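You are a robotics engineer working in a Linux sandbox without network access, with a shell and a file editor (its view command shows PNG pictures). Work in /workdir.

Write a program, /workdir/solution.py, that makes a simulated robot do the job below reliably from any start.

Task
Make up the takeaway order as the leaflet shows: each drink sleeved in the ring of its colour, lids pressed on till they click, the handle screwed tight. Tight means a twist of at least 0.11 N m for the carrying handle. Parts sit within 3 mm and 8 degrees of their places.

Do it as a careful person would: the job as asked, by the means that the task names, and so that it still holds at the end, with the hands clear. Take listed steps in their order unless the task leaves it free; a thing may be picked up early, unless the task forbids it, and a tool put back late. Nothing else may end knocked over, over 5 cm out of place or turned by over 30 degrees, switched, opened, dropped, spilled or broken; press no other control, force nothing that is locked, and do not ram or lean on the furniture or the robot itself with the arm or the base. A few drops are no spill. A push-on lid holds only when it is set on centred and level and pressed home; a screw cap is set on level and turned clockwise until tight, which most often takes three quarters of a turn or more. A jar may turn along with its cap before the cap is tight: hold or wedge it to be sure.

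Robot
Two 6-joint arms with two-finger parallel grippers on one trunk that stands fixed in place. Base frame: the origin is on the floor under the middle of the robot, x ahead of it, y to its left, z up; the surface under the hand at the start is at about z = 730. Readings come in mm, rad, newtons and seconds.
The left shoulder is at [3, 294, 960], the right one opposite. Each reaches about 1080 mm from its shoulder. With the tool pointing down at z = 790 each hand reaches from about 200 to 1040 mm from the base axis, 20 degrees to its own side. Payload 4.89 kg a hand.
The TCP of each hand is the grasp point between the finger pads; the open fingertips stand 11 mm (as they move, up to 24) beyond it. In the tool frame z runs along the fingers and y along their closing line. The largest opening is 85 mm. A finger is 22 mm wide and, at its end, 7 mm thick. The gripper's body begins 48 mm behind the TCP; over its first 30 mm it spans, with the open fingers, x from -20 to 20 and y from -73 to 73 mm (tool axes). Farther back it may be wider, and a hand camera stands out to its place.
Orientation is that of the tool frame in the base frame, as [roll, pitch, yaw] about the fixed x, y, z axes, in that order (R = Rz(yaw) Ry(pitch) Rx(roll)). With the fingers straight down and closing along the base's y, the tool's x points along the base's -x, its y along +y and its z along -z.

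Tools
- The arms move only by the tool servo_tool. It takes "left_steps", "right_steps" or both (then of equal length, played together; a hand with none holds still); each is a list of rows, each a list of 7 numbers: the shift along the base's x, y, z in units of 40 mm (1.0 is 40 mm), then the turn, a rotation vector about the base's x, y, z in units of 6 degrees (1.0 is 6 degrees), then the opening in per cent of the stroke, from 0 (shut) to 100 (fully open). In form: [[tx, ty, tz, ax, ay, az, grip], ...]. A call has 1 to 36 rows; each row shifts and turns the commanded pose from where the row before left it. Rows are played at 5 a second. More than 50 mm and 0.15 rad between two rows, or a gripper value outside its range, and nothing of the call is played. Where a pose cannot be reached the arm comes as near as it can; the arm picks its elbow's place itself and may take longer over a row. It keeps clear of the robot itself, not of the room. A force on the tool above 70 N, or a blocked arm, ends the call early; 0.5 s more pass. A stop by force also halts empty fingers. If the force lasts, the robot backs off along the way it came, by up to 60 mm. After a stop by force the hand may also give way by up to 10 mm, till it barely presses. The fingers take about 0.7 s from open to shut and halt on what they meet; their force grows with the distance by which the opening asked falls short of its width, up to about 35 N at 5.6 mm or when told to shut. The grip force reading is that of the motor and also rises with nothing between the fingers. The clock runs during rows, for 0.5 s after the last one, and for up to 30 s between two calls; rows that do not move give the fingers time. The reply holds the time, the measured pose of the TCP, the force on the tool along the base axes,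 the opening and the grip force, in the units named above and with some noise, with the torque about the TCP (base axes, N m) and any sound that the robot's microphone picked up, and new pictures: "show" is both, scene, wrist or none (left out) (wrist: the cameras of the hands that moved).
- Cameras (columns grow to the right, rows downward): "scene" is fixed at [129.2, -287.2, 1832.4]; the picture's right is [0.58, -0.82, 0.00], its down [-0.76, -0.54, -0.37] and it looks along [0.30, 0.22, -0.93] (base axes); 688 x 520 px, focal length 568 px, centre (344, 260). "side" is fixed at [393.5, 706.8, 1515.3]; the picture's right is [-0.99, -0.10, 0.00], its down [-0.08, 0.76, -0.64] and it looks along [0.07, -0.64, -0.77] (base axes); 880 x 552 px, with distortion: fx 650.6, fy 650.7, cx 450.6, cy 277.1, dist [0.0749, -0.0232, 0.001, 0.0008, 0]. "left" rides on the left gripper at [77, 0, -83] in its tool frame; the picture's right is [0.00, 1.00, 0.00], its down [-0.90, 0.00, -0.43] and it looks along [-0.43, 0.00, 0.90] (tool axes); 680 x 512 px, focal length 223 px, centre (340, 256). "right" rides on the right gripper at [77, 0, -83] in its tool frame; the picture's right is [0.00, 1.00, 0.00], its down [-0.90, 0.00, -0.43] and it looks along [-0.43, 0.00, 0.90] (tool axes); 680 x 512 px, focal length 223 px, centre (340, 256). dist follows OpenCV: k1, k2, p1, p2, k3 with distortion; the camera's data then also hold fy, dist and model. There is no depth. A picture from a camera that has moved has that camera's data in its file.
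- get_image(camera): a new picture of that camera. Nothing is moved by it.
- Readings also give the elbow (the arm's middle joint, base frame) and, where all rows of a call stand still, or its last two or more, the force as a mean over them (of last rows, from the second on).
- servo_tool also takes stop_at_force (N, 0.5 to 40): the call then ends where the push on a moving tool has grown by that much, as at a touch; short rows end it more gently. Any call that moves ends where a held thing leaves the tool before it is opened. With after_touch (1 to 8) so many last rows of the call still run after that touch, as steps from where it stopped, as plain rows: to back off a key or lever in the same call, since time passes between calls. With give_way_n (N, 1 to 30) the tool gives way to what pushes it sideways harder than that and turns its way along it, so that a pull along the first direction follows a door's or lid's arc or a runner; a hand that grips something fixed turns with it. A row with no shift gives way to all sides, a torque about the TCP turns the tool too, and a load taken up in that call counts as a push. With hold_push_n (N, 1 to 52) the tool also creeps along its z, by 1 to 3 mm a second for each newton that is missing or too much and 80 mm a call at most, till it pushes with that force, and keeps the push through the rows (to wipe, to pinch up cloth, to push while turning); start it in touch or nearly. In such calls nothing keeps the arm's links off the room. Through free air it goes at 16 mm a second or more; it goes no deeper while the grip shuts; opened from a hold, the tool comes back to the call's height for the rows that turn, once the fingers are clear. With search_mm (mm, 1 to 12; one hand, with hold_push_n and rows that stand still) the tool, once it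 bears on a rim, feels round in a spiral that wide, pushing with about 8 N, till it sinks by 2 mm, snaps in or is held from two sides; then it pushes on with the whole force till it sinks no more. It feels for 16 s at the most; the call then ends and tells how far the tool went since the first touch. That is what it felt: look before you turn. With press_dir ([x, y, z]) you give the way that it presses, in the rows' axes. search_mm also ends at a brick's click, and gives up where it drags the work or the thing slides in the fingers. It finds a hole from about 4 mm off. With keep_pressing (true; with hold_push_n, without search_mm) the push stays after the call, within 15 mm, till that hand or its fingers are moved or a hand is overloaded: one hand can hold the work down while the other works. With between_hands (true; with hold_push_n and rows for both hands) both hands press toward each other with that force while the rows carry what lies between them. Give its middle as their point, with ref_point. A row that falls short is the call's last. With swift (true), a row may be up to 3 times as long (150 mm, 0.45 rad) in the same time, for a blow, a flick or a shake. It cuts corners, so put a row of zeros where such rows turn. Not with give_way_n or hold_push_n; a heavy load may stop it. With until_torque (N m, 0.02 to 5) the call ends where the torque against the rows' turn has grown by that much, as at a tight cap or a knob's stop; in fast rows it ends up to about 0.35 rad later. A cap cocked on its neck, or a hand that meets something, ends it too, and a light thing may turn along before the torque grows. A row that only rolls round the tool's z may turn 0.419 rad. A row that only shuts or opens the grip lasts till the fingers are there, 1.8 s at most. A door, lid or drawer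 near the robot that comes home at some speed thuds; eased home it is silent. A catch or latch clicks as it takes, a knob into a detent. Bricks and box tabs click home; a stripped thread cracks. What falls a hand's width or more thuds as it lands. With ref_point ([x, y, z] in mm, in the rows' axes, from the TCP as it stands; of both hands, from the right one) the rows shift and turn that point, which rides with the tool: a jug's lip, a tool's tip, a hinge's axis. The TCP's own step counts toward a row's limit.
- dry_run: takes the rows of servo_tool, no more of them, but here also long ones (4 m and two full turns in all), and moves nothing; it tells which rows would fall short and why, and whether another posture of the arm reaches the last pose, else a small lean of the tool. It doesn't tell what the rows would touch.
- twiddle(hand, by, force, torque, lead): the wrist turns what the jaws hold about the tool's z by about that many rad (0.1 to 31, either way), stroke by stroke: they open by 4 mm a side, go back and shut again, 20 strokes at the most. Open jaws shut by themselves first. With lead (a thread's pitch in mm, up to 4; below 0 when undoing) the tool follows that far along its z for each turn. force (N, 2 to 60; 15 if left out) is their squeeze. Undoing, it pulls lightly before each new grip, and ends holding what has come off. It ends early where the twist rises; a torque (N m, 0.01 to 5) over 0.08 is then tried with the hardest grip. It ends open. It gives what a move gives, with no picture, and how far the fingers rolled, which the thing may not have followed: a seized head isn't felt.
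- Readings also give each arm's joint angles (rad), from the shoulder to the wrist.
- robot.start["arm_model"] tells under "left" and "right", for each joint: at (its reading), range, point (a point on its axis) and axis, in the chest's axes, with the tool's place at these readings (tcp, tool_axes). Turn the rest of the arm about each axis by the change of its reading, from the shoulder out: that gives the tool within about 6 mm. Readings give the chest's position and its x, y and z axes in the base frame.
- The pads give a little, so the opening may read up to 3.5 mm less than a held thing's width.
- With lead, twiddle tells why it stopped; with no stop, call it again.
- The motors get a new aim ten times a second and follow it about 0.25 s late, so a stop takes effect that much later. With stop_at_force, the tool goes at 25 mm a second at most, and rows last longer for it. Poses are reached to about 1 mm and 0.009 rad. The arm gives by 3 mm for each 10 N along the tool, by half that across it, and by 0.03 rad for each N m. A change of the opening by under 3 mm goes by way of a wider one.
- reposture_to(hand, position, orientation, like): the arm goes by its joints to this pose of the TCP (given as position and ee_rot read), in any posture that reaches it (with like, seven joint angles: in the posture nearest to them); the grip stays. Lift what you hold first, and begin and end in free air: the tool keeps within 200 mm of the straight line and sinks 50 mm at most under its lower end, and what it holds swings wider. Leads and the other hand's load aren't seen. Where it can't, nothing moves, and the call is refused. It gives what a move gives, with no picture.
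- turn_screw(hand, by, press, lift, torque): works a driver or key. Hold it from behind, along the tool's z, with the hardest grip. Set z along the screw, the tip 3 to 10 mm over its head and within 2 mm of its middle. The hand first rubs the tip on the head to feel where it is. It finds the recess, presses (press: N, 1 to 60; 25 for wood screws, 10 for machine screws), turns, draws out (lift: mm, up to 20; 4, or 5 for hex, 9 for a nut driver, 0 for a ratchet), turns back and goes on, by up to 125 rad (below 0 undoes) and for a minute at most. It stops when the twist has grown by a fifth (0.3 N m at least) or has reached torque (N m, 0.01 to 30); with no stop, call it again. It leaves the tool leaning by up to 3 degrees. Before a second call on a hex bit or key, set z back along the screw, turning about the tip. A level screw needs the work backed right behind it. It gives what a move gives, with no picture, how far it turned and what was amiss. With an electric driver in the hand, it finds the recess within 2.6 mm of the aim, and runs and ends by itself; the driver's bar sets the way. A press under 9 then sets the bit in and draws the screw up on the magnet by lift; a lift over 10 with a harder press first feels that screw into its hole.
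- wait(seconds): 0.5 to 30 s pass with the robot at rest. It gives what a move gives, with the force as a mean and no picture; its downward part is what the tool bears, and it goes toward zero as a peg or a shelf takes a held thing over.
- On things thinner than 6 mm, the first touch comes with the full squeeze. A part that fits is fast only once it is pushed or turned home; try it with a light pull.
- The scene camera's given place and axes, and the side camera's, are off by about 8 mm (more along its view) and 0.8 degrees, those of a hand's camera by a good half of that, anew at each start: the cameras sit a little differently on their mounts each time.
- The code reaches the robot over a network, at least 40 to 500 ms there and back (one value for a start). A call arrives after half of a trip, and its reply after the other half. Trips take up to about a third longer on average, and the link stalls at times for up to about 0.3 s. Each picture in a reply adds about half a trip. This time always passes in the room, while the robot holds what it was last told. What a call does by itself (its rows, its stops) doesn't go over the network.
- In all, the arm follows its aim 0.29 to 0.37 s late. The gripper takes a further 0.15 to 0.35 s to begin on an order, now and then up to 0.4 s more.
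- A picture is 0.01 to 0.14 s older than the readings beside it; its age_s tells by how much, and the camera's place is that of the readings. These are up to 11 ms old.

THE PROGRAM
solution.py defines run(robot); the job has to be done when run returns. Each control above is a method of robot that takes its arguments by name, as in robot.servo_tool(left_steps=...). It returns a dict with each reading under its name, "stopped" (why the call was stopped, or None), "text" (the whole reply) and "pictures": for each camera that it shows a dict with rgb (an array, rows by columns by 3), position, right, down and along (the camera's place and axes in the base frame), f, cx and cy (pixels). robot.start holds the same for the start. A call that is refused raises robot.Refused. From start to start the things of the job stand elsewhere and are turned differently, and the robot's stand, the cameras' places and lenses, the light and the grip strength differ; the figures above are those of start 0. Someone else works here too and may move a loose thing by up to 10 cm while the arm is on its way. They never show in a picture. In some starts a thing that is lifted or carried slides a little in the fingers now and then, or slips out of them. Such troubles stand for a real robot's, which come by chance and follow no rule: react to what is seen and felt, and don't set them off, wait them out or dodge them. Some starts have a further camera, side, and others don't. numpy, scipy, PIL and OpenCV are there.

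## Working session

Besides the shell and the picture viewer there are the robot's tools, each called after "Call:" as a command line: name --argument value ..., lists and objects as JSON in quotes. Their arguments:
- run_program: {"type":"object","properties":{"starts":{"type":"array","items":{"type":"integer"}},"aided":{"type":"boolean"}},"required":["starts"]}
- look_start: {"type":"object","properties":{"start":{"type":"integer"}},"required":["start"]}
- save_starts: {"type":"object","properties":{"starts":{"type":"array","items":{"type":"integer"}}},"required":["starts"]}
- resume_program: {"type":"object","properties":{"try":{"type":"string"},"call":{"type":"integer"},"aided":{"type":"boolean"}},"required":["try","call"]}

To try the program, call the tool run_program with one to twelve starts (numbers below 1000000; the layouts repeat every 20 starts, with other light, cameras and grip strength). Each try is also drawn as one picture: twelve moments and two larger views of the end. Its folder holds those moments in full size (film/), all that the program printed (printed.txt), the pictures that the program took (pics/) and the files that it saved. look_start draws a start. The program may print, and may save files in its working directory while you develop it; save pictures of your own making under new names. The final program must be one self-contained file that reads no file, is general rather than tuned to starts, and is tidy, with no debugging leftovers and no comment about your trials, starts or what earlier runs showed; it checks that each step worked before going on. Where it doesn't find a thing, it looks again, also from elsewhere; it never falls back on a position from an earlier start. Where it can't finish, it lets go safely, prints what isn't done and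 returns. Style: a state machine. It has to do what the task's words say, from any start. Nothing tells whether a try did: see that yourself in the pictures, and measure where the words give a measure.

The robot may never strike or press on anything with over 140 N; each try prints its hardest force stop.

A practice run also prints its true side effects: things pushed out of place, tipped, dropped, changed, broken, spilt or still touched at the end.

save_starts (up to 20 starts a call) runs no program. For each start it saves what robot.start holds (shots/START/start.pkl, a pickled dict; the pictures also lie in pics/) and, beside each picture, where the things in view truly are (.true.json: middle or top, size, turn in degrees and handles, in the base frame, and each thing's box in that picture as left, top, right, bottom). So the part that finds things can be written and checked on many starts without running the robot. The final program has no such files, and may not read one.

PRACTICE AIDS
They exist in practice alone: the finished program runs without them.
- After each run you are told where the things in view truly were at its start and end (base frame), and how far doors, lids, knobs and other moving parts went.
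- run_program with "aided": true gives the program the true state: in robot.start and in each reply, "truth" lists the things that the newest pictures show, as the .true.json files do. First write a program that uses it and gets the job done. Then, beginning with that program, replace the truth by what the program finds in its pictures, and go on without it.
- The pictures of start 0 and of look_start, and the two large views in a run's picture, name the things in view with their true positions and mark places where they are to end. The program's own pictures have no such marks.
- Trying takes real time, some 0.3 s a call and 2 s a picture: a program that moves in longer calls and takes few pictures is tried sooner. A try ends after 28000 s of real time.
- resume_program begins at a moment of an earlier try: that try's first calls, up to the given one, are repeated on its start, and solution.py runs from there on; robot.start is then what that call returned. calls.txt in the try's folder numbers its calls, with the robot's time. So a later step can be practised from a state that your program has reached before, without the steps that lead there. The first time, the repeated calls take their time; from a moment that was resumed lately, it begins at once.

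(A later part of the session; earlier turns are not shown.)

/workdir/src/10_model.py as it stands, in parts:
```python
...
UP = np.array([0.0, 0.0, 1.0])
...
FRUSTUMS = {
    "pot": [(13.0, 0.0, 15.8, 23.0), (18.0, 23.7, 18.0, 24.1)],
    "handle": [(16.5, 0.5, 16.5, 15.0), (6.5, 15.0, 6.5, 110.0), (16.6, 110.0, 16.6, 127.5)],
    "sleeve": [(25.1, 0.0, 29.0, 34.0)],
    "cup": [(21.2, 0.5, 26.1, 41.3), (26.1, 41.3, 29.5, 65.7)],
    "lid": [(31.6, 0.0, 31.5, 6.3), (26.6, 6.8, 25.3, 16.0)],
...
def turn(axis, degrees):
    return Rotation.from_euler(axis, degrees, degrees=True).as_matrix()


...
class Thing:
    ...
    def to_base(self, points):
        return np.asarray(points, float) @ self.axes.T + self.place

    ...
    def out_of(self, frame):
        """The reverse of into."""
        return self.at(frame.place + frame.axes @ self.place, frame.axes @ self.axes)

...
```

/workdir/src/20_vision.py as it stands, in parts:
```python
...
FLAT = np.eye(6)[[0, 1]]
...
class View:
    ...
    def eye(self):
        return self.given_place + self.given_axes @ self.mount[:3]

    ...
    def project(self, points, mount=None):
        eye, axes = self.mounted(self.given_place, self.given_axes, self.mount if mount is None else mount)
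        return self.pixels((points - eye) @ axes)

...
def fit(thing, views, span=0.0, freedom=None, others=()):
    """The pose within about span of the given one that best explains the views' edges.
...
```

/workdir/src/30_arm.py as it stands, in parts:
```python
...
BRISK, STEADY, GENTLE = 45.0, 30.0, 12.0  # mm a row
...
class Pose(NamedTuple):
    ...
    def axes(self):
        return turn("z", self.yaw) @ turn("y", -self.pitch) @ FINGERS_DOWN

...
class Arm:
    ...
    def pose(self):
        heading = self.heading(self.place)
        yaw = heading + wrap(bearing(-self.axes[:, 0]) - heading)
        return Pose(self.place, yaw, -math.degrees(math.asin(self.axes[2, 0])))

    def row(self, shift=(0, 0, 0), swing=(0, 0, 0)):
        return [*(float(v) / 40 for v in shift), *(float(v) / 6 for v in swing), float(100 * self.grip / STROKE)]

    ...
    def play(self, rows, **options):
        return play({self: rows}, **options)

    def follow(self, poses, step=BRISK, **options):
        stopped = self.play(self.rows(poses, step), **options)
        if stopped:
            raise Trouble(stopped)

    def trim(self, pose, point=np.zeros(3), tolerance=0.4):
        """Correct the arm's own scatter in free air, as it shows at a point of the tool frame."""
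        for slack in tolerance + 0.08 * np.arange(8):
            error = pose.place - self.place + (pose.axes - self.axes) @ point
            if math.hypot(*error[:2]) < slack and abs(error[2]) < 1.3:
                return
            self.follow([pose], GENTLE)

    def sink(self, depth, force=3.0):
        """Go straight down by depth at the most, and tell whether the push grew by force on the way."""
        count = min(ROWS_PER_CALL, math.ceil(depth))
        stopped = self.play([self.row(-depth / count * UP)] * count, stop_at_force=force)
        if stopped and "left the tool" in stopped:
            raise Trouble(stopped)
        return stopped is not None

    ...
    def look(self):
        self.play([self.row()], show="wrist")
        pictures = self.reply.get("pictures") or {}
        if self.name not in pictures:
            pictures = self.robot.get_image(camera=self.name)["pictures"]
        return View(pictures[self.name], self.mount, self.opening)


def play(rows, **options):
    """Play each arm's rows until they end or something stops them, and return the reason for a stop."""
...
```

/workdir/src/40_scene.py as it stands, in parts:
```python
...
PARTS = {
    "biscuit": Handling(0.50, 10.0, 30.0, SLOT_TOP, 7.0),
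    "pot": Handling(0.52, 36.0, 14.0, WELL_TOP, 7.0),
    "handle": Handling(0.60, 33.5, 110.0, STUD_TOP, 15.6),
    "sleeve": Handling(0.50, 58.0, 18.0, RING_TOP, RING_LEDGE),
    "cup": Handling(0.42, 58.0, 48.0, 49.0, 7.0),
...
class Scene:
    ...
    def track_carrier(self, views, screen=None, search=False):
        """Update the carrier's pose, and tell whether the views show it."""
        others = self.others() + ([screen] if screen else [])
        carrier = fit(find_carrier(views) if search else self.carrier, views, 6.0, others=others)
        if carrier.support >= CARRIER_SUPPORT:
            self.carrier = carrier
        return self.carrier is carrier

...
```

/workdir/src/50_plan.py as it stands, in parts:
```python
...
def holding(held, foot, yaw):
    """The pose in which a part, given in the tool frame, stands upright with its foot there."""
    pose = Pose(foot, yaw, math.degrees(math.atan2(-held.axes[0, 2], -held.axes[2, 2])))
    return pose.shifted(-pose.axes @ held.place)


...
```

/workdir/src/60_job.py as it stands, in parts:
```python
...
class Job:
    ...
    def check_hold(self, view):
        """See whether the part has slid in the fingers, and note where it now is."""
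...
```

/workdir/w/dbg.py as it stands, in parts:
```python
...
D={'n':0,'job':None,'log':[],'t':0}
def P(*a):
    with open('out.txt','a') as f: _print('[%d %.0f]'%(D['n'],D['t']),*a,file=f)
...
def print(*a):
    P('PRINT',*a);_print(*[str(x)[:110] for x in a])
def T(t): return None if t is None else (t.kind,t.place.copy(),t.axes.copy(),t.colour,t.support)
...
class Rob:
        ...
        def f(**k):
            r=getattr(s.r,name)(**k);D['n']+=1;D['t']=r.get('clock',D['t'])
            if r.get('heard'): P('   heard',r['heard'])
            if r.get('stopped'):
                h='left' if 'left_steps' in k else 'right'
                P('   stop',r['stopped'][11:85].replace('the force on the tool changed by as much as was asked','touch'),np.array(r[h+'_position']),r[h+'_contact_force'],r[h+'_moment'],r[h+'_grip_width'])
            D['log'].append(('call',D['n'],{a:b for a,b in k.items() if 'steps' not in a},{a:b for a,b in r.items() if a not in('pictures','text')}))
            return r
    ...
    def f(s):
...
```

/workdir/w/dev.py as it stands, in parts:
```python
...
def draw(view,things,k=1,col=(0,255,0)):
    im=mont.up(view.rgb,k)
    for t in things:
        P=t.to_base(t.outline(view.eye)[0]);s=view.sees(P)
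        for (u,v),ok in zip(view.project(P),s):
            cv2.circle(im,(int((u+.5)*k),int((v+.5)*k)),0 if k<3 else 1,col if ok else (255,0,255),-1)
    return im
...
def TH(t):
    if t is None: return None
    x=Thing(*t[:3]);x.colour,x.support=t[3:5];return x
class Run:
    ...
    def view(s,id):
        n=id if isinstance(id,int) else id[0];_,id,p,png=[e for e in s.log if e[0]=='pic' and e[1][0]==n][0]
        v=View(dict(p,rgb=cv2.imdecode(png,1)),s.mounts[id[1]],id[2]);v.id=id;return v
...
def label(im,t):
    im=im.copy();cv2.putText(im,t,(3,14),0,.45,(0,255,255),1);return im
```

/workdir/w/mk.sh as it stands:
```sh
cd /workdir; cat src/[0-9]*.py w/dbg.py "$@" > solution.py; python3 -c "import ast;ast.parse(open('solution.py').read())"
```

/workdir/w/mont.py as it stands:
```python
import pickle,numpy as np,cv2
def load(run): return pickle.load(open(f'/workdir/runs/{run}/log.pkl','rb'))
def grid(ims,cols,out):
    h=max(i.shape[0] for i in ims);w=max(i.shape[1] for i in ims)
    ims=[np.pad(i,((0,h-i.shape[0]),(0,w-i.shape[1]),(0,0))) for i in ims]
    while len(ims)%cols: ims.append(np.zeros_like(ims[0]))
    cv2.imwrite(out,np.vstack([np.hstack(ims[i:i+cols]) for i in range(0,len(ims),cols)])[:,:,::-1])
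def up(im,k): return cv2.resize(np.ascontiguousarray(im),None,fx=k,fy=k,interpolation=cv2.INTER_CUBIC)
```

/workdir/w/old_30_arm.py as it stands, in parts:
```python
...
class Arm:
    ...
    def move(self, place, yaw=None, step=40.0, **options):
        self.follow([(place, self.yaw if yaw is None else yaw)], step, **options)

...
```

```bash
cd /workdir/w; cat > e1.py <<'E'
def experiment(j,name):
    arm,sc,b=j.arm,j.scene,j.move.berth;yaw=arm.pose.yaw;drop=PARTS[b.kind].entry-PARTS[b.kind].seat
    offs={'cup':[(0,-1),(2.3,0.5),(-1.8,0.5),(0.3,3.2),(2,-1),(-2.5,-1.5)],'lid':[(2.5,-1.5)]}[b.kind]
    for off in offs:
        arm.follow([holding(j.held,sc.goal(b).place+(drop+14)*UP,yaw)],GENTLE)
        v=arm.look();sc.track_carrier([v],screen=j.held.out_of(arm));h=j.held;j.check_hold(v);j.held=h
        goal=sc.carrier.to_base(b.spot+PARTS[b.kind].seat*UP) if b.kind!='lid' else sc.goal(b).place
        above=holding(j.held,goal+turn('z',yaw)@[*off,drop+3],yaw);arm.follow([above],GENTLE);arm.trim(above,j.held.place)
        arm.sink(drop+9)
        rel=lambda:(j.held.out_of(arm).place-goal)@turn('z',yaw)
        P('OFF',off,'touch',rel())
        for k in range(3):
            if rel()[2]<2 and b.kind!='lid' or 'snap' in arm.heard: break
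            t=D['t'];arm.play([arm.row()]*3,hold_push_n=12.0 if b.kind=='lid' else 3.0,search_mm=3.0)
            P('SEARCH',rel(),'%.1fs'%(D['t']-t),arm.reply[arm.name+'_contact_force'],arm.reply[arm.name+'_moment'],[l[:90] for l in arm.reply['text'].split('\n') if not l.startswith(('left','right_','chest','clock'))])
    if b.kind!='lid':
        arm.follow([holding(j.held,sc.goal(b).place+(drop+14)*UP,yaw)],GENTLE)
        v=arm.look();sc.track_carrier([v],screen=j.held.out_of(arm));j.check_hold(v)
E
sh mk.sh w/res.py w/e1.py
```

```text
(no output)
```

Call:
resume_program --try "012_start78" --call 411

```text
start 78: the program ran to its end; ended at 974 s after 49 calls; force stops 0; side effects: order cup is still touched; picture: runs/016_start78/film.png
truly, at the start (base frame, mm): cup carrier middle [743.0, 78.0, 742.0], turned -92.0 degrees; cup sleeve middle [752.0, 570.0, 747.0], turned -134.0 degrees; espresso cup middle [942.0, -200.0, 763.0], turned -46.0 degrees; cream pot middle [713.0, 279.0, 742.0], turned 65.0 degrees; cup sleeve middle [576.0, -430.0, 747.0], turned -13.0 degrees; decaf cup middle [848.0, 291.0, 763.0], turned -150.0 degrees; cream pot middle [752.0, -131.0, 742.0], turned 78.0 degrees; cup sleeve middle [744.0, 459.0, 747.0], turned -180.0 degrees; macchiato cup middle [943.0, 451.0, 763.0], turned 71.0 degrees; cream pot middle [626.0, 366.0, 742.0], turned 95.0 degrees; cup sleeve middle [845.0, -167.0, 747.0], turned -71.0 degrees; mocha cup middle [650.0, -133.0, 763.0], turned 61.0 degrees; cream pot middle [986.0, -316.0, 742.0], turned 148.0 degrees; wrapped biscuit middle [578.0, 188.0, 761.0], turned -94.0 degrees; wrapped biscuit middle [572.0, 109.0, 761.0], turned -94.0 degrees; sip lid middle [543.0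, 372.0, 738.0], turned 58.0 degrees
truly, at the end (base frame, mm): cup carrier middle [743.0, 79.0, 742.0], turned -92.0 degrees; cup sleeve middle [792.0, 129.0, 762.0], turned 112.0 degrees; espresso cup middle [792.0, 129.0, 770.0], turned 65.0 degrees; cream pot middle [779.0, 200.0, 749.0], turned -11.0 degrees; cup sleeve middle [693.0, 30.0, 762.0], turned 94.0 degrees; decaf cup middle [789.0, 26.0, 770.0], turned 121.0 degrees; cream pot middle [707.0, -41.0, 749.0], turned 163.0 degrees; cup sleeve middle [697.0, 133.0, 762.0], turned 37.0 degrees; macchiato cup middle [694.0, 133.0, 827.0], turned 72.0 degrees; cream pot middle [715.0, 202.0, 749.0], turned 142.0 degrees; cup sleeve middle [789.0, 26.0, 762.0], turned -172.0 degrees; mocha cup middle [693.0, 30.0, 770.0], turned 137.0 degrees; cream pot middle [770.0, -44.0, 749.0], turned -142.0 degrees; wrapped biscuit middle [814.0, 77.0, 763.0], turned -92.0 degrees; wrapped biscuit middle [674.0, 82.0, 763.0], turned -92.0 degrees; sip lid middle [543.0, 372.0, 738.0], turned 58.0 degrees
```

Call:
resume_program --try "012_start61" --call 483

```text
start 61: the program ran to its end; ended at 1023 s after 8 calls; force stops 0; side effects: order lid is still touched; picture: runs/017_start61/film.png
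truly, at the start (base frame, mm): cup carrier middle [660.0, 25.0, 742.0], turned -91.0 degrees; cup sleeve middle [823.0, 504.0, 747.0], turned 78.0 degrees; espresso cup middle [625.0, -318.0, 763.0], turned 134.0 degrees; cream pot middle [649.0, 254.0, 742.0], turned -163.0 degrees; cup sleeve middle [554.0, -197.0, 747.0], turned 42.0 degrees; decaf cup middle [763.0, 288.0, 763.0], turned 11.0 degrees; cream pot middle [747.0, -173.0, 742.0], turned -18.0 degrees; cup sleeve middle [636.0, 398.0, 747.0], turned -29.0 degrees; macchiato cup middle [562.0, 237.0, 763.0], turned -148.0 degrees; cream pot middle [555.0, 382.0, 742.0], turned 105.0 degrees; cup sleeve middle [794.0, -282.0, 747.0], turned -102.0 degrees; mocha cup middle [457.0, -113.0, 763.0], turned -134.0 degrees; cream pot middle [444.0, -244.0, 742.0], turned -57.0 degrees; wrapped biscuit middle [505.0, 117.0, 761.0], turned -118.0 degrees; wrapped biscuit middle [468.0, 46.0, 761.0], turned -118.0 degrees; sip lid middle [461.0, 278.0, 738.0], turned 68.0 degrees
truly, at the end (base frame, mm): cup carrier middle [660.0, 26.0, 742.0], turned -91.0 degrees; cup sleeve middle [708.0, 77.0, 762.0], turned -34.0 degrees; espresso cup middle [708.0, 77.0, 770.0], turned -136.0 degrees; cream pot middle [695.0, 147.0, 749.0], turned 113.0 degrees; cup sleeve middle [611.0, -26.0, 762.0], turned 130.0 degrees; decaf cup middle [708.0, -27.0, 770.0], turned -79.0 degrees; cream pot middle [690.0, -96.0, 749.0], turned 54.0 degrees; cup sleeve middle [613.0, 80.0, 762.0], turned 50.0 degrees; macchiato cup middle [614.0, 79.0, 770.0], turned 126.0 degrees; cream pot middle [630.0, 149.0, 749.0], turned 135.0 degrees; cup sleeve middle [708.0, -28.0, 762.0], turned -17.0 degrees; mocha cup middle [611.0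, -26.0, 770.0], turned -67.0 degrees; cream pot middle [626.0, -96.0, 749.0], turned -135.0 degrees; wrapped biscuit middle [730.0, 24.0, 763.0], turned -91.0 degrees; wrapped biscuit middle [590.0, 27.0, 763.0], turned -91.0 degrees; sip lid middle [619.0, 76.0, 810.0], turned 48.0 degrees
```

```bash
cd /workdir; for r in 016_start78 017_start61; do echo == $r; grep -v "stop row" runs/$r/out.txt | sed 's/   */ /g' | cut -c1-300; done
```

```text
== 016_start78
[2 858] track_carrier carrier [742.8 79.8 730. ] yaw -92.1 tilt 0.0 sup 0.92 d [-0.1 -0.1 0. ] w 56.8
[2 858] check_hold cup/blue [693.9 133.7 792.8] yaw -2.7 tilt 0.7 sup 0.81 d [-0.5 -0.5 0.1] w 56.8
[5 866] OFF (0, -1) touch [-0.2 -1.2 7.5]
[6 876] SEARCH [-0.2 3.3 -0.3] 9.7s [-0.4, -0.3, 0.4] [0.01, -0.01, -0.01] ['the left tool went since the first touch: [5.1, -0.4, -7.3]', 'stopped in row 3 (left hand): it sank and bears again, or is held from two sides; the comm']
[8 878] track_carrier carrier [742.8 79.8 730. ] yaw -92.1 tilt 0.0 sup 0.91 d [ 0.1 -0. 0. ] w 56.0
[8 878] check_hold cup/blue [695.9 131.6 793. ] yaw -2.7 tilt 0.8 sup 0.70 d [-1.7 -0.6 -0.1] w 56.0
[14 890] OFF (2.3, 0.5) touch [2.7 1. 7.3]
[15 898] SEARCH [1.8 3.2 0. ] 8.0s [-0.4, 0.5, 0.6] [-0.02, -0.03, -0.01] ['the left tool went since the first touch: [3.1, -0.3, -7.2]', 'stopped in row 3 (left hand): it sank and bears again, or is held from two sides; the comm']
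[17 900] track_carrier carrier [742.8 80. 730. ] yaw -92.1 tilt 0.0 sup 0.90 d [-0. 0.2 0. ] w 56.0
[17 900] check_hold cup/blue [696. 132.8 791.8] yaw -2.7 tilt 0.2 sup 0.65 d [-0.5 -0.6 0.3] w 56.0
[23 907] OFF (-1.8, 0.5) touch [-2.1 0. 39.3]
[24 917] SEARCH [ 2.3 4.5 -0.6] 10.3s [-2.3, 0.7, 3.5] [0.0, 0.02, -0.01] ['the left tool went since the first touch: [2.8, -2.4, -39.9]']
[26 920] track_carrier carrier [743. 79.9 730. ] yaw -92.1 tilt 0.0 sup 0.90 d [ 0.2 -0.1 0. ] w 56.0
[26 920] check_hold cup/blue [696.2 131.3 789.3] yaw -2.7 tilt 0.2 sup 0.59 d [-1.4 -0.2 1. ] w 56.0
[32 932] OFF (0.3, 3.2) touch [1.4 3.8 0. ]
[34 935] track_carrier carrier [742.8 79.7 730. ] yaw -92.2 tilt 0.0 sup 0.93 d [-0.2 -0.2 0. ] w 56.0
[34 935] check_hold cup/blue [695.2 133.1 791.7] yaw -2.7 tilt 0.4 sup 0.58 d [-1.8 -0.4 0.9] w 56.0
[34 935] check_hold cup/blue [694.7 134. 792.6] yaw -2.7 tilt 0.4 sup 0.66 d [-0.9 -0.9 0. ] w 56.0
[40 946] OFF (2, -1) touch [1.2 0.1 6.9]
[41 953] SEARCH [-0.1 2. -0.6] 7.1s [-0.4, 0.3, 0.9] [-0.02, -0.02, -0.02] ['the left tool went since the first touch: [2.4, 1.4, -7.1]', 'stopped in row 3 (left hand): it sank and bears again, or is held from two sides; the comm']
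[43 956] track_carrier carrier [742.7 79.7 730. ] yaw -92.1 tilt 0.0 sup 0.92 d [-0.1 -0. 0. ] w 56.0
[43 956] check_hold cup/blue [695.6 132.6 793.2] yaw -2.7 tilt 0.2 sup 0.66 d [-1. -0.6 -0. ] w 56.0
[46 964] OFF (-2.5, -1.5) touch [-2.2 -0.9 10. ]
[47 971] SEARCH [-0.7 1.7 -0.7] 7.0s [0.3, 0.6, 0.4] [0.01, -0.03, 0.05] ['the left tool went since the first touch: [1.9, -1.5, -7.1]', 'stopped in row 3 (left hand): it sank and bears again, or is held from two sides; the comm']
[49 974] track_carrier carrier [742.7 79.6 730. ] yaw -92.1 tilt 0.0 sup 0.91 d [ 0. -0.1 0. ] w 56.0
[49 974] check_hold cup/blue [694.9 132.2 793.1] yaw -2.7 tilt 0.5 sup 0.70 d [-1.7 -0.6 -0.3] w 56.0
== 017_start61
[2 967] track_carrier carrier [659.5 25.4 730. ] yaw -91.0 tilt 0.0 sup 0.92 d [-0.1 0.2 0. ] w 53.0
[2 967] check_hold lid [615.6 76.3 814.8] yaw 70.1 tilt 0.3 sup 0.82 d [ 0.7 -0.2 -0.7] w 53.0
[5 971] OFF (2.5, -1.5) touch [ 1.7 -2.4 4.2]
[6 988] SEARCH [ 3.1 -0.5 4. ] 17.4s [-2.6, -0.8, 8.7] [0.11, 0.1, 0.03] ['the left tool went since the first touch: [1.9, 1.1, 0.3]']
[7 1006] SEARCH [ 4.5 -0.3 3.8] 17.0s [-1.5, 1.5, 6.0] [0.16, 0.05, 0.0] ['the left tool went since the first touch: [1.1, 0.0, -0.1]']
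[8 1022] SEARCH [5.8 1. 3.4] 17.0s [-2.5, -1.0, 8.3] [0.14, 0.11, 0.03] ['the left tool went since the first touch: [1.7, 0.9, -0.3]']
```

```bash
cd /workdir/w; cat > t10.py <<'E'
from dev import *
ims=[]
for r,n in (('012_start61',237),('012_start61',239),('012_start70',288),('012_start63',366)):
    R=Run(r);f=[f for f in R.fits if f[1]==n and f[2]=='sight'][0];v=R.view(f[3][-1]);t=TH(f[4])
    u,w=v.project(t.to_base([0,0,95])).astype(int)
    a=fit(t,[v],3.0);print(a.place-t.place,a.support)
    ims.append(label(draw(v,[t],4)[(w-85)*4:(w+85)*4,(u-45)*4:(u+45)*4],f'{r} {n} {v.id[1]}'))
mont.grid(ims,4,'a.png')
E
python3 t10.py
```

```text
[-0.52 -0.26  0.  ] 0.5526025822120053
[0.01 0.33 0.  ] 0.5887032009306408
[-0.64  0.32  0.  ] 0.6902428577511998
[-0.26  0.09  0.  ] 0.8420340355302467
```

View /workdir/w/a.png

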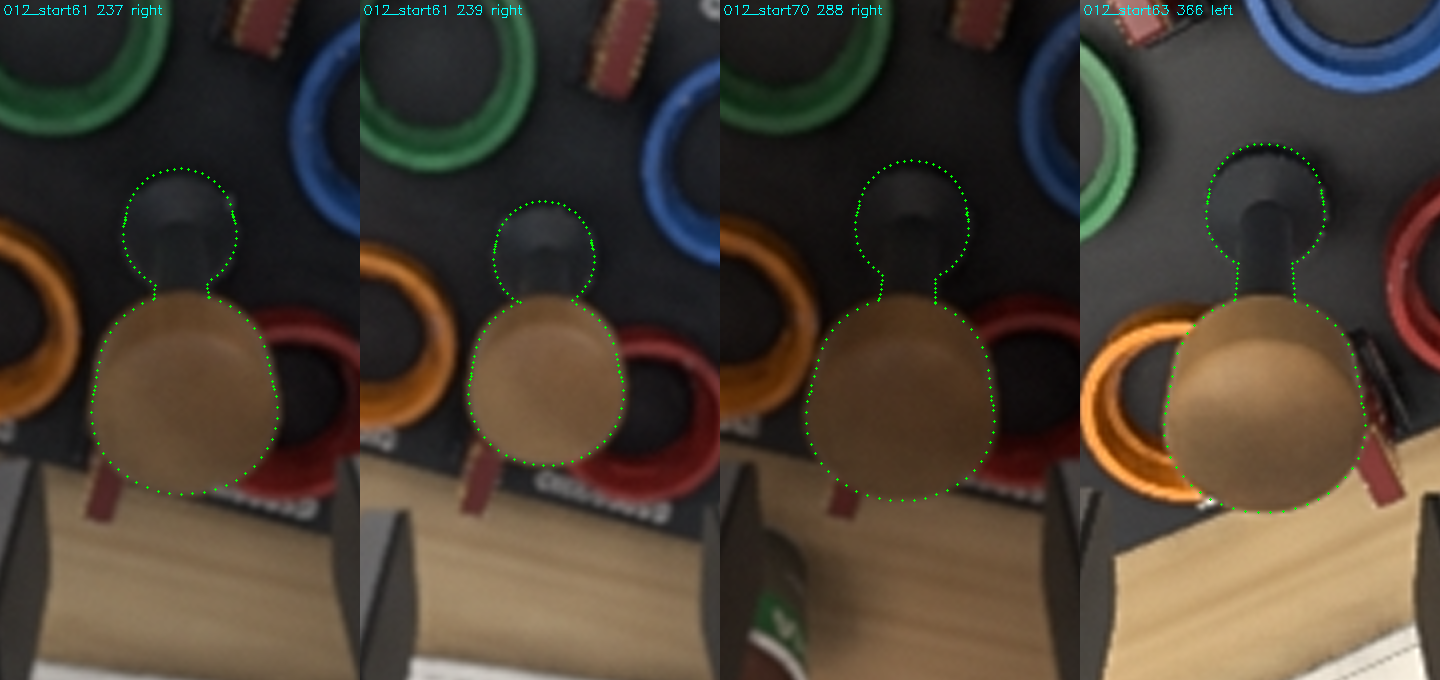

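```bash
cd /workdir; for r in runs/011_* runs/012_*; do awk -v r=$r '/=====/{p=$0} /take done/{t=$0} /left the tool/&&/ stop row/{print r; print p; print t; print $0; w=1} w&&/^\[[0-9 ]+\]     (bis|pot|han|sle|cup|lid)/{print; w=0}' $r/out.txt; done | sed 's/   */ /g; s/the held thing left the tool.*pose[a-z ]*//' | cut -c1-260; awk '{n=substr($1,2)+0; if(n>=110 && n<=140) print}' runs/012_start69/out.txt | sed 's/   */ /g'| cut -c1-330;  awk '{n=substr($1,2)+0; if(n>=240 && n<=268) print}' runs/012_start71/out.txt | sed 's/   */ /g'| cut -c1-330
```

```text
runs/012_start70
[427 875] ===== right cup/red [ 732. -327.8 730. ] yaw 0.0 tilt 0.0 sup 0.65 -> cup at the red ring None
[432 888] take done [ 730.4 -329.1 828.4] yaw -4 pitch 0 w 57.7 42.7 foot 30.7
[433 890] stop row 11 (right hand): [ 729.2 -256.4 958.2] [0.2, -1.7, -0.4] [0.15, 0.02, 0.03] 50.6
[455 926] cup[515 287]0.90 cup[780 245]0.89 lid[ 537 -421]0.90 lid[519 509]0.89 lid[656 316]0.88 lid[ 523 -276]0.85 cup[ 754 -310]0.65
runs/012_start71
[266 548] ===== right sleeve [ 648. -444.8 730. ] yaw 0.0 tilt 0.0 sup 0.81 -> sleeve at the orange ring None
[273 561] take done [ 648.8 -445.7 797.2] yaw -15 pitch -0 w 56.5 26.2 foot 30.3
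[274 564] stop row 10 (right hand): [ 673.4 -382.8 927.2] [-0.2, -1.0, -1.1] [0.11, -0.05, 0.01] 51.0
[295 596] cup[ 945 -348]0.94 cup[ 787 -317]0.94 cup[645 505]0.85 cup[862 280]0.76 lid[ 517 -464]0.95 sle[ 641 -433]0.82 lid[ 551 -190]0.91 lid[500 175]0.90 sle[690 234]0.74 sle[766 377]0.73 lid[515 369]0.81
runs/012_start71
[366 742] ===== left cup/blue [645.7 505. 730. ] yaw 0.0 tilt 0.0 sup 0.85 -> cup at the blue ring None
[374 757] take done [644.7 504.7 828.4] yaw 21 pitch -0 w 46.6 0.1 foot 31.6
[375 758] stop row 1 (left hand): [644.6 504.7 828.2] [-0.5, -0.3, 0.0] [-0.04, -0.01, 0.03] 50.7
[397 798] cup[ 786 -317]0.92 cup[ 945 -348]0.89 cup[648 501]0.81 lid[ 517 -464]0.93 lid[ 551 -191]0.90 lid[500 175]0.90 lid[515 369]0.82
runs/012_start71
[566 1126] ===== left lid [515. 369.3 730. ] yaw 0.0 tilt 0.0 sup 0.82 -> lid at the red ring None
[577 1148] take done [515.2 369.7 785.8] yaw 11 pitch -1 w 52.4 41.5 foot 28.8
[578 1150] stop row 8 (left hand): [514.1 366.2 919.5] [-1.1, 0.8, -0.4] [-0.04, -0.1, -0.02] 46.4
[599 1186] lid[508 375]0.84
runs/012_start71
[600 1189] ===== left lid [508.6 375. 730. ] yaw 0.0 tilt 0.0 sup 0.84 -> lid at the red ring None
[610 1209] take done [508. 376. 785.8] yaw 12 pitch 0 w 52.7 41.1 foot 28.8
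[611 1211] stop row 4 (left hand): [507.4 375.3 832.3] [-0.6, -0.7, -0.1] [0.02, -0.03, 0.02] 45.6
[633 1245] lid[510 383]0.78
runs/012_start78
[374 784] ===== left cup/blue [920. 450. 730.] yaw 0.0 tilt 0.0 sup 0.00 -> cup at the blue ring None
[380 795] take done [921.2 450. 827.5] yaw 11 pitch -0 w 58.1 21.7 foot 30.3
[381 799] stop row 17 (left hand): [771.3 246.1 955.4] [1.2, 2.8, -2.3] [-0.21, 0.13, 0.02] 51.0
[402 831] cup[850 349]0.95 lid[570 507]0.88 lid[542 371]0.86 lid[537 -83]0.85 lid[ 580 -263]0.83
[111 216] ===== right pot [ 606.8 -218.7 730. ] yaw 0.0 tilt 0.0 sup 0.98 -> cream pot in well 2 None
[111 216] plan yaw 32 pitch -0 room 41.3 reach 347
[113 221] approach pot [ 607. -218.8 730. ] yaw 0.0 tilt 0.0 sup 0.98 d [ 0.3 -0. 0. ] w 54.3
[113 221] approach done [ 606.6 -219. 830.9] yaw 32 pitch 0 w 54.3 0.0 
[118 229] PRINT In take: the fingers missed the pot
[122 236] recover done [ 380.3 -498.1 1030.8] yaw 0 pitch -0 w 37.3 0.1 
[140 268] survey done [ 399.4 -451.3 1031.5] yaw 25 pitch -0 w 85.0 0.0 
[140 268] track_carrier carrier [694.5 29.7 730. ] yaw -90.0 tilt 0.0 sup 0.97 d [ 0. -0.1 0. ] w 85.0
[140 268] leaflet [910.4 -13.1 730. ] yaw -0.2 tilt 0.0 sup 0.79
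[140 268] cup[ 768 -453]0.95 cup[994 326]0.94 cup[ 666 -427]0.93 cup[774 311]0.91 pot[ 540 -192]0.99 pot[ 482 -193]0.98 han[ 762 -251]0.97 sle[522 -92]0.83 sle[748 454]0.82 sle[621 283]0.81 lid[ 493 -344]0.93 lid[ 601 -326]0.92 lid[526 211]0.92 sle[ 816 -174]0.79 lid[582 418]0.90
[140 268] take_stock done [ 399.4 -451.3 1031.5] yaw 25 pitch -0 w 85.0 0.0 
[240 496] release done [704.1 -75.8 827.4] yaw -77 pitch 0 w 65.6 0.0 
[241 497] sight sleeve [703.6 -75. 745.4] yaw -81.9 tilt 0.2 sup 0.99 d [-0.2 1.2 15.4] w 65.6
[241 497] verify done [704.1 -75.7 827.4] yaw -77 pitch 0 w 65.6 0.1 
[241 497] ===== right sleeve [ 617.8 -518.9 730. ] yaw 0.0 tilt 0.0 sup 0.81 -> sleeve at the orange ring None
[241 497] plan yaw -24 pitch -0 room 76.3 reach 364
[243 502] approach sleeve [ 625.4 -508.4 730. ] yaw 0.0 tilt 0.0 sup 0.07 d [ 7.6 10.4 0. ] w 75.5
[243 502] PRINT In approach: the sleeve is not where it was
[247 509] recover done [ 382.5 -502.1 1028.3] yaw -0 pitch -0 w 83.7 0.1 
[265 541] survey done [ 398.1 -448.2 1035.8] yaw 25 pitch -0 w 83.7 0.0 
[265 541] track_carrier carrier [742.6 -17.1 730. ] yaw -81.9 tilt 0.0 sup 0.94 d [-0.1 0. 0. ] w 83.7
[265 541] leaflet [909.7 10.3 730. ] yaw -1.1 tilt 0.0 sup 0.78
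[265 541] cup[ 945 -348]0.92 cup[ 787 -317]0.91 cup[863 279]0.80 cup[646 505]0.77 sle[ 648 -444]0.81 lid[ 517 -464]0.93 lid[ 551 -190]0.90 lid[500 175]0.86 sle[766 378]0.74 sle[689 233]0.73 lid[515 369]0.84
[265 541] take_stock done [ 398.1 -448.2 1035.8] yaw 25 pitch -0 w 83.7 0.0 
[266 548] ===== right sleeve [ 648. -444.8 730. ] yaw 0.0 tilt 0.0 sup 0.81 -> sleeve at the orange ring None
[266 548] plan yaw -16 pitch -0 room 79.4 reach 341
[268 552] approach sleeve [ 648.2 -444.9 730. ] yaw 0.0 tilt 0.0 sup 0.94 d [ 0.2 -0.1 0. ] w 75.5
[268 552] approach done [ 647.7 -447.5 828. ] yaw -15 pitch -0 w 75.5 0.1 
```

View /workdir/runs/012_start71/film.png

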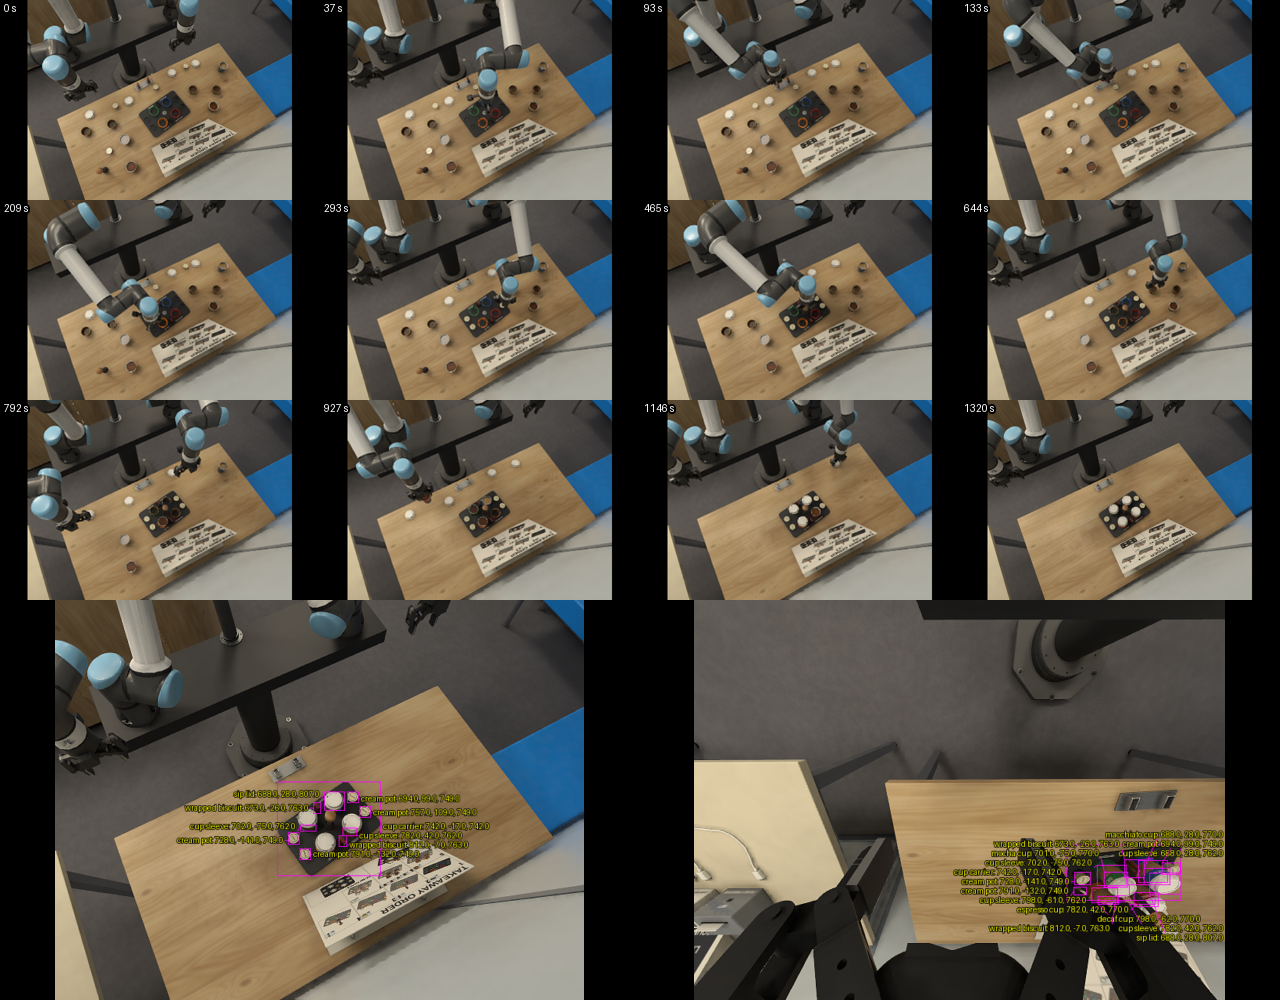

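```bash
cd /workdir/w; awk '{n=substr($1,2)+0; if(n>=214 && n<=236) print}' ../runs/012_start70/out.txt | grep -v track_c | sed 's/   */ /g'| cut -c1-130; cat > t12.py <<'E'
from dev import *
FRUSTUMS['handle'][-1]=(17.0,110.0,17.0,127.5)
for r in sys.argv[1:]:
    R=Run(r);print('==',r)
    for e in [e for e in R.states if e[2]=='carry']:
        n0=e[1];held=TH(e[3]['held']);name=e[3]['arm']
        nxt=min([x[1] for x in R.states if x[1]>n0 and x[2] not in('insert',)] or [1e9])
        ids=sorted({f[3][0] for f in R.fits if f[2]=='track_carrier' and n0<f[1]<=nxt})
        out=[];big=False
        for id in ids[:2]:
            v=R.view(id);c=R.calls[id[0]][3]
            class A: place=np.array(c[name+'_position']);axes=Rotation.from_euler('xyz',c[name+'_ee_rot']).as_matrix()
            ex=held.out_of(A);T=np.kron(np.eye(2),A.axes.T)
            F=[fit(ex,[v],0.0,FLAT),fit(ex,[v],8.0,T[[2,1]]),fit(ex,[v],8.0,T[[0,2,1]]),fit(ex,[v],8.0,T[[0,2,1,4]])]
            k=int(np.argmax([f.support-m for f,m in zip(F,(0,.05,.12,.25))]));d=(F[k].place-ex.place)@A.axes
            big|=k>0 or np.abs(d).max()>1.2
            out.append('%d %s %s'%(k,np.round(d,1),' '.join('%.2f'%f.support for f in F)))
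        if big: print(n0,name[0],held.kind[:3],' ; '.join(out))
E
python3 t12.py 012_start61 012_start63 012_start69 012_start70 012_start71 012_start78
```

```text
[214 426] take done [ 877.3 -282.9 892.9] yaw 0 pitch -0 w 33.6 43.2 foot 30.2
[214 426] plan yaw 25 pitch 0 room 77.8 reach 157
[216 432] check_hold handle [673.9 19.4 818. ] yaw 115.4 tilt 0.7 sup 0.62 d [ 0.9 0. -2.2] w 33.6
[216 432] check_hold handle [674.5 19.7 815.8] yaw 115.4 tilt 0.4 sup 0.57 d [ 0.3 0.1 -0. ] w 33.6
[216 432] carry done [674.7 20.7 948.5] yaw 25 pitch 0 w 33.6 42.4 foot 85.8
[218 434] check_hold handle [667.6 18. 769. ] yaw 115.7 tilt 0.7 sup 0.65 d [ 4.7 -0.3 -2.7] w 33.6
[218 434] check_hold handle [671.8 20.2 766.4] yaw 115.7 tilt 0.3 sup 0.46 d [-0. -0.2 -0. ] w 33.6
[223 441] stop row 3 (right hand): touch; [675.1 21.1 886.9] [-0.7, 0.2, 1.2] [-0.02, 0.0, 0.0] 33.6
[225 443] check_hold handle [667.7 16.8 771.3] yaw 115.7 tilt 0.3 sup 0.59 d [ 4.9 -0.2 -4. ] w 33.6
[225 443] check_hold handle [672.3 19. 767.4] yaw 115.7 tilt 0.0 sup 0.60 d [-0. -0.3 0. ] w 33.6
[228 447] stop row 4 (right hand): touch; [674.5 22.1 886.9] [0.7, 0.9, 0.4] [0.01, 0.0, -0.03] 33.6
[230 449] check_hold handle [677.2 21.9 766.6] yaw 115.8 tilt 1.3 sup 0.62 d [-4.6 0.1 2.3] w 33.6
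[230 449] check_hold handle [673.1 19.5 768.8] yaw 115.8 tilt 0.4 sup 0.51 d [ 0.1 -0.3 0. ] w 33.6
[235 457] stop row 12 (right hand): touch [673.1 20. 878.7] [0.0, -0.2, -2.6] [-0.03, -0.06, 0.03] 33.6
[235 457] insert done [673.1 20. 878.7] yaw 26 pitch 0 w 33.6 42.7 foot 16.4
== 012_start61
49 l bis 0 [ 0.4 -0.4 -0. ] 0.92 0.92 0.95 0.93 ; 1 [0.  0.3 1.1] 0.57 0.74 0.67 0.72
69 l bis 1 [ 0.   0.3 -2. ] 0.60 0.70 0.72 0.69 ; 1 [ 0.  -1.1 -1.1] 0.57 0.75 0.56 0.54
91 l pot 0 [-1.4 -0.5  0. ] 0.97 0.93 0.95 0.95 ; 0 [-0.4 -0.6 -0. ] 0.96 0.97 0.97 0.97
354 r cup 1 [-0.   0.7 -0.4] 0.70 0.76 0.76 0.79 ; 0 [0.2 0.5 0. ] 0.74 0.69 0.79 0.80
403 l cup 0 [-0.7 -0.5  0. ] 0.88 0.93 0.77 0.77 ; 1 [ 0.  -0.5 -1. ] 0.88 0.97 0.91 0.91
802 l bis 1 [ 0.  -0.2  1. ] 0.83 0.98 0.91 0.98 ; 3 [ 10.4  -0.5 -23.6] 0.52 0.69 0.66 0.91
892 l bis 0 [ 0.2 -0.1 -0. ] 1.00 1.00 1.00 1.00 ; 1 [-0.   0.6  0.1] 0.64 0.72 0.69 0.89
985 l bis 1 [-0.  -0.2 -1.4] 0.89 1.00 0.91 0.98 ; 1 [ 0.   0.3 -1.4] 0.48 0.72 0.71 0.70
== 012_start63
49 l bis 1 [ 0.   0.5 -2.1] 0.79 0.93 0.87 0.85 ; 0 [-0.2 -0.3  0. ] 0.63 0.67 0.74 0.73
69 l bis 2 [-2.2 -0.4  2.7] 0.57 0.74 0.85 0.86 ; 1 [-0.  -0.6 -1.3] 0.49 0.82 0.80 0.78
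486 l cup 1 [-0.  -0.3 -0.5] 0.69 0.83 0.85 0.86 ; 0 [-0.  -0.3 -0. ] 0.88 0.87 0.92 0.91
== 012_start69
65 l bis 1 [-0.  -1.1 -2. ] 0.59 0.99 0.46 0.46 ; 1 [-0.  -1.1 -0.1] 0.75 0.81 0.76 0.78
== 012_start70
49 l bis 1 [-0.  -0.7  0.7] 0.92 1.00 0.88 0.92 ; 0 [-0.   0.2  0. ] 0.60 0.60 0.67 0.64
120 l pot 2 [1.7 0.3 1.8] 0.28 0.86 0.95 0.94 ; 2 [1.9 0.  1.6] 0.31 0.89 0.99 1.00
214 r han 1 [ 0.  -1.6  0.8] 0.66 0.80 0.64 0.66 ; 1 [ 0.  -1.3  0.4] 0.46 0.84 0.71 0.72
407 r cup 2 [ 1.5 -0.2 -0.4] 0.62 0.60 0.75 0.72 ; 2 [ 1.7 -0.1 -0.9] 0.66 0.56 0.81 0.80
462 r cup 2 [ 1.5  0.5 -0.5] 0.49 0.57 0.73 0.73 ; 0 [ 1.  -0.1 -0. ] 0.71 0.57 0.76 0.81
489 l cup 0 [-1.1 -0.1 -0. ] 0.75 0.73 0.83 0.82 ; 1 [ 0.  -0.4 -1.6] 0.82 0.87 0.87 0.87
577 l cup 2 [ 1.6 -0.2  0.1] 0.56 0.75 0.91 0.89 ; 2 [ 1.6 -0.1 -0.2] 0.52 0.72 0.89 0.85
631 l cup 0 [-1.3 -0.1  0. ] 0.79 0.70 0.85 0.85 ; 0 [-1.3  0.1  0. ] 0.82 0.72 0.87 0.88
696 l lid 0 [-1.1 -0.8 -0. ] 0.87 0.69 0.87 0.89 ; 2 [-1.  -0.9 -0.8] 0.45 0.77 0.86 0.86
766 r lid 1 [ 0.  -0.9 -0.1] 0.80 0.85 0.78 0.90 ; 0 [-0.2 -0.8  0. ] 0.72 0.58 0.59 0.67
== 012_start71
48 r bis 0 [-0.5 -0.  -0. ] 0.87 0.88 0.92 0.94 ; 1 [ 0.   0.9 -1.8] 0.55 0.64 0.61 0.69
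67 r bis 1 [-0.  -0.9  1.8] 0.66 0.89 0.92 0.91 ; 2 [ 4.2  0.6 -6.4] 0.58 0.68 0.79 0.83
156 r han 1 [-0.  -0.4  5.5] 0.68 0.89 0.85 0.84 ; 1 [-0.   0.3  4.9] 0.79 0.89 0.92 0.92
337 l sle 1 [-0.  -1.2 -1.9] 0.39 0.63 0.49 0.49 ; 1 [ 0.  -1.  -1.8] 0.47 0.67 0.67 0.69
427 r cup 0 [ 0.5 -0.2  0. ] 0.87 0.80 0.85 0.86 ; 1 [0.  1.4 1.2] 0.49 0.74 0.67 0.67
514 r lid 1 [-0.   0.1  2.8] 0.84 0.93 0.92 0.94 ; 1 [ 0.  -0.   2.6] 0.76 0.83 0.85 0.92
== 012_start78
69 l bis 1 [ 0.  -0.1 -0.9] 0.80 0.89 0.88 0.89 ; 0 [-0.3 -0.3  0. ] 0.79 0.83 0.91 0.91
100 l pot 1 [-0.   0.4  4.9] 0.33 0.97 0.98 0.98 ; 1 [-0.   0.5  4.9] 0.33 0.99 0.99 0.99
119 r pot 0 [-0.5  0.3  0. ] 0.94 0.95 0.94 0.94 ; 2 [2.8 0.1 6. ] 0.33 0.59 0.98 0.98
165 r han 0 [-0.5  0.7  0. ] 0.93 0.89 0.89 0.92 ; 1 [ 0.   1.  -0.5] 0.86 0.93 0.82 0.89
409 l cup 0 [ 0.2 -0.6  0. ] 0.82 0.86 0.91 0.90 ; 1 [ 0.  -0.9 -0.7] 0.69 0.89 0.84 0.81
```

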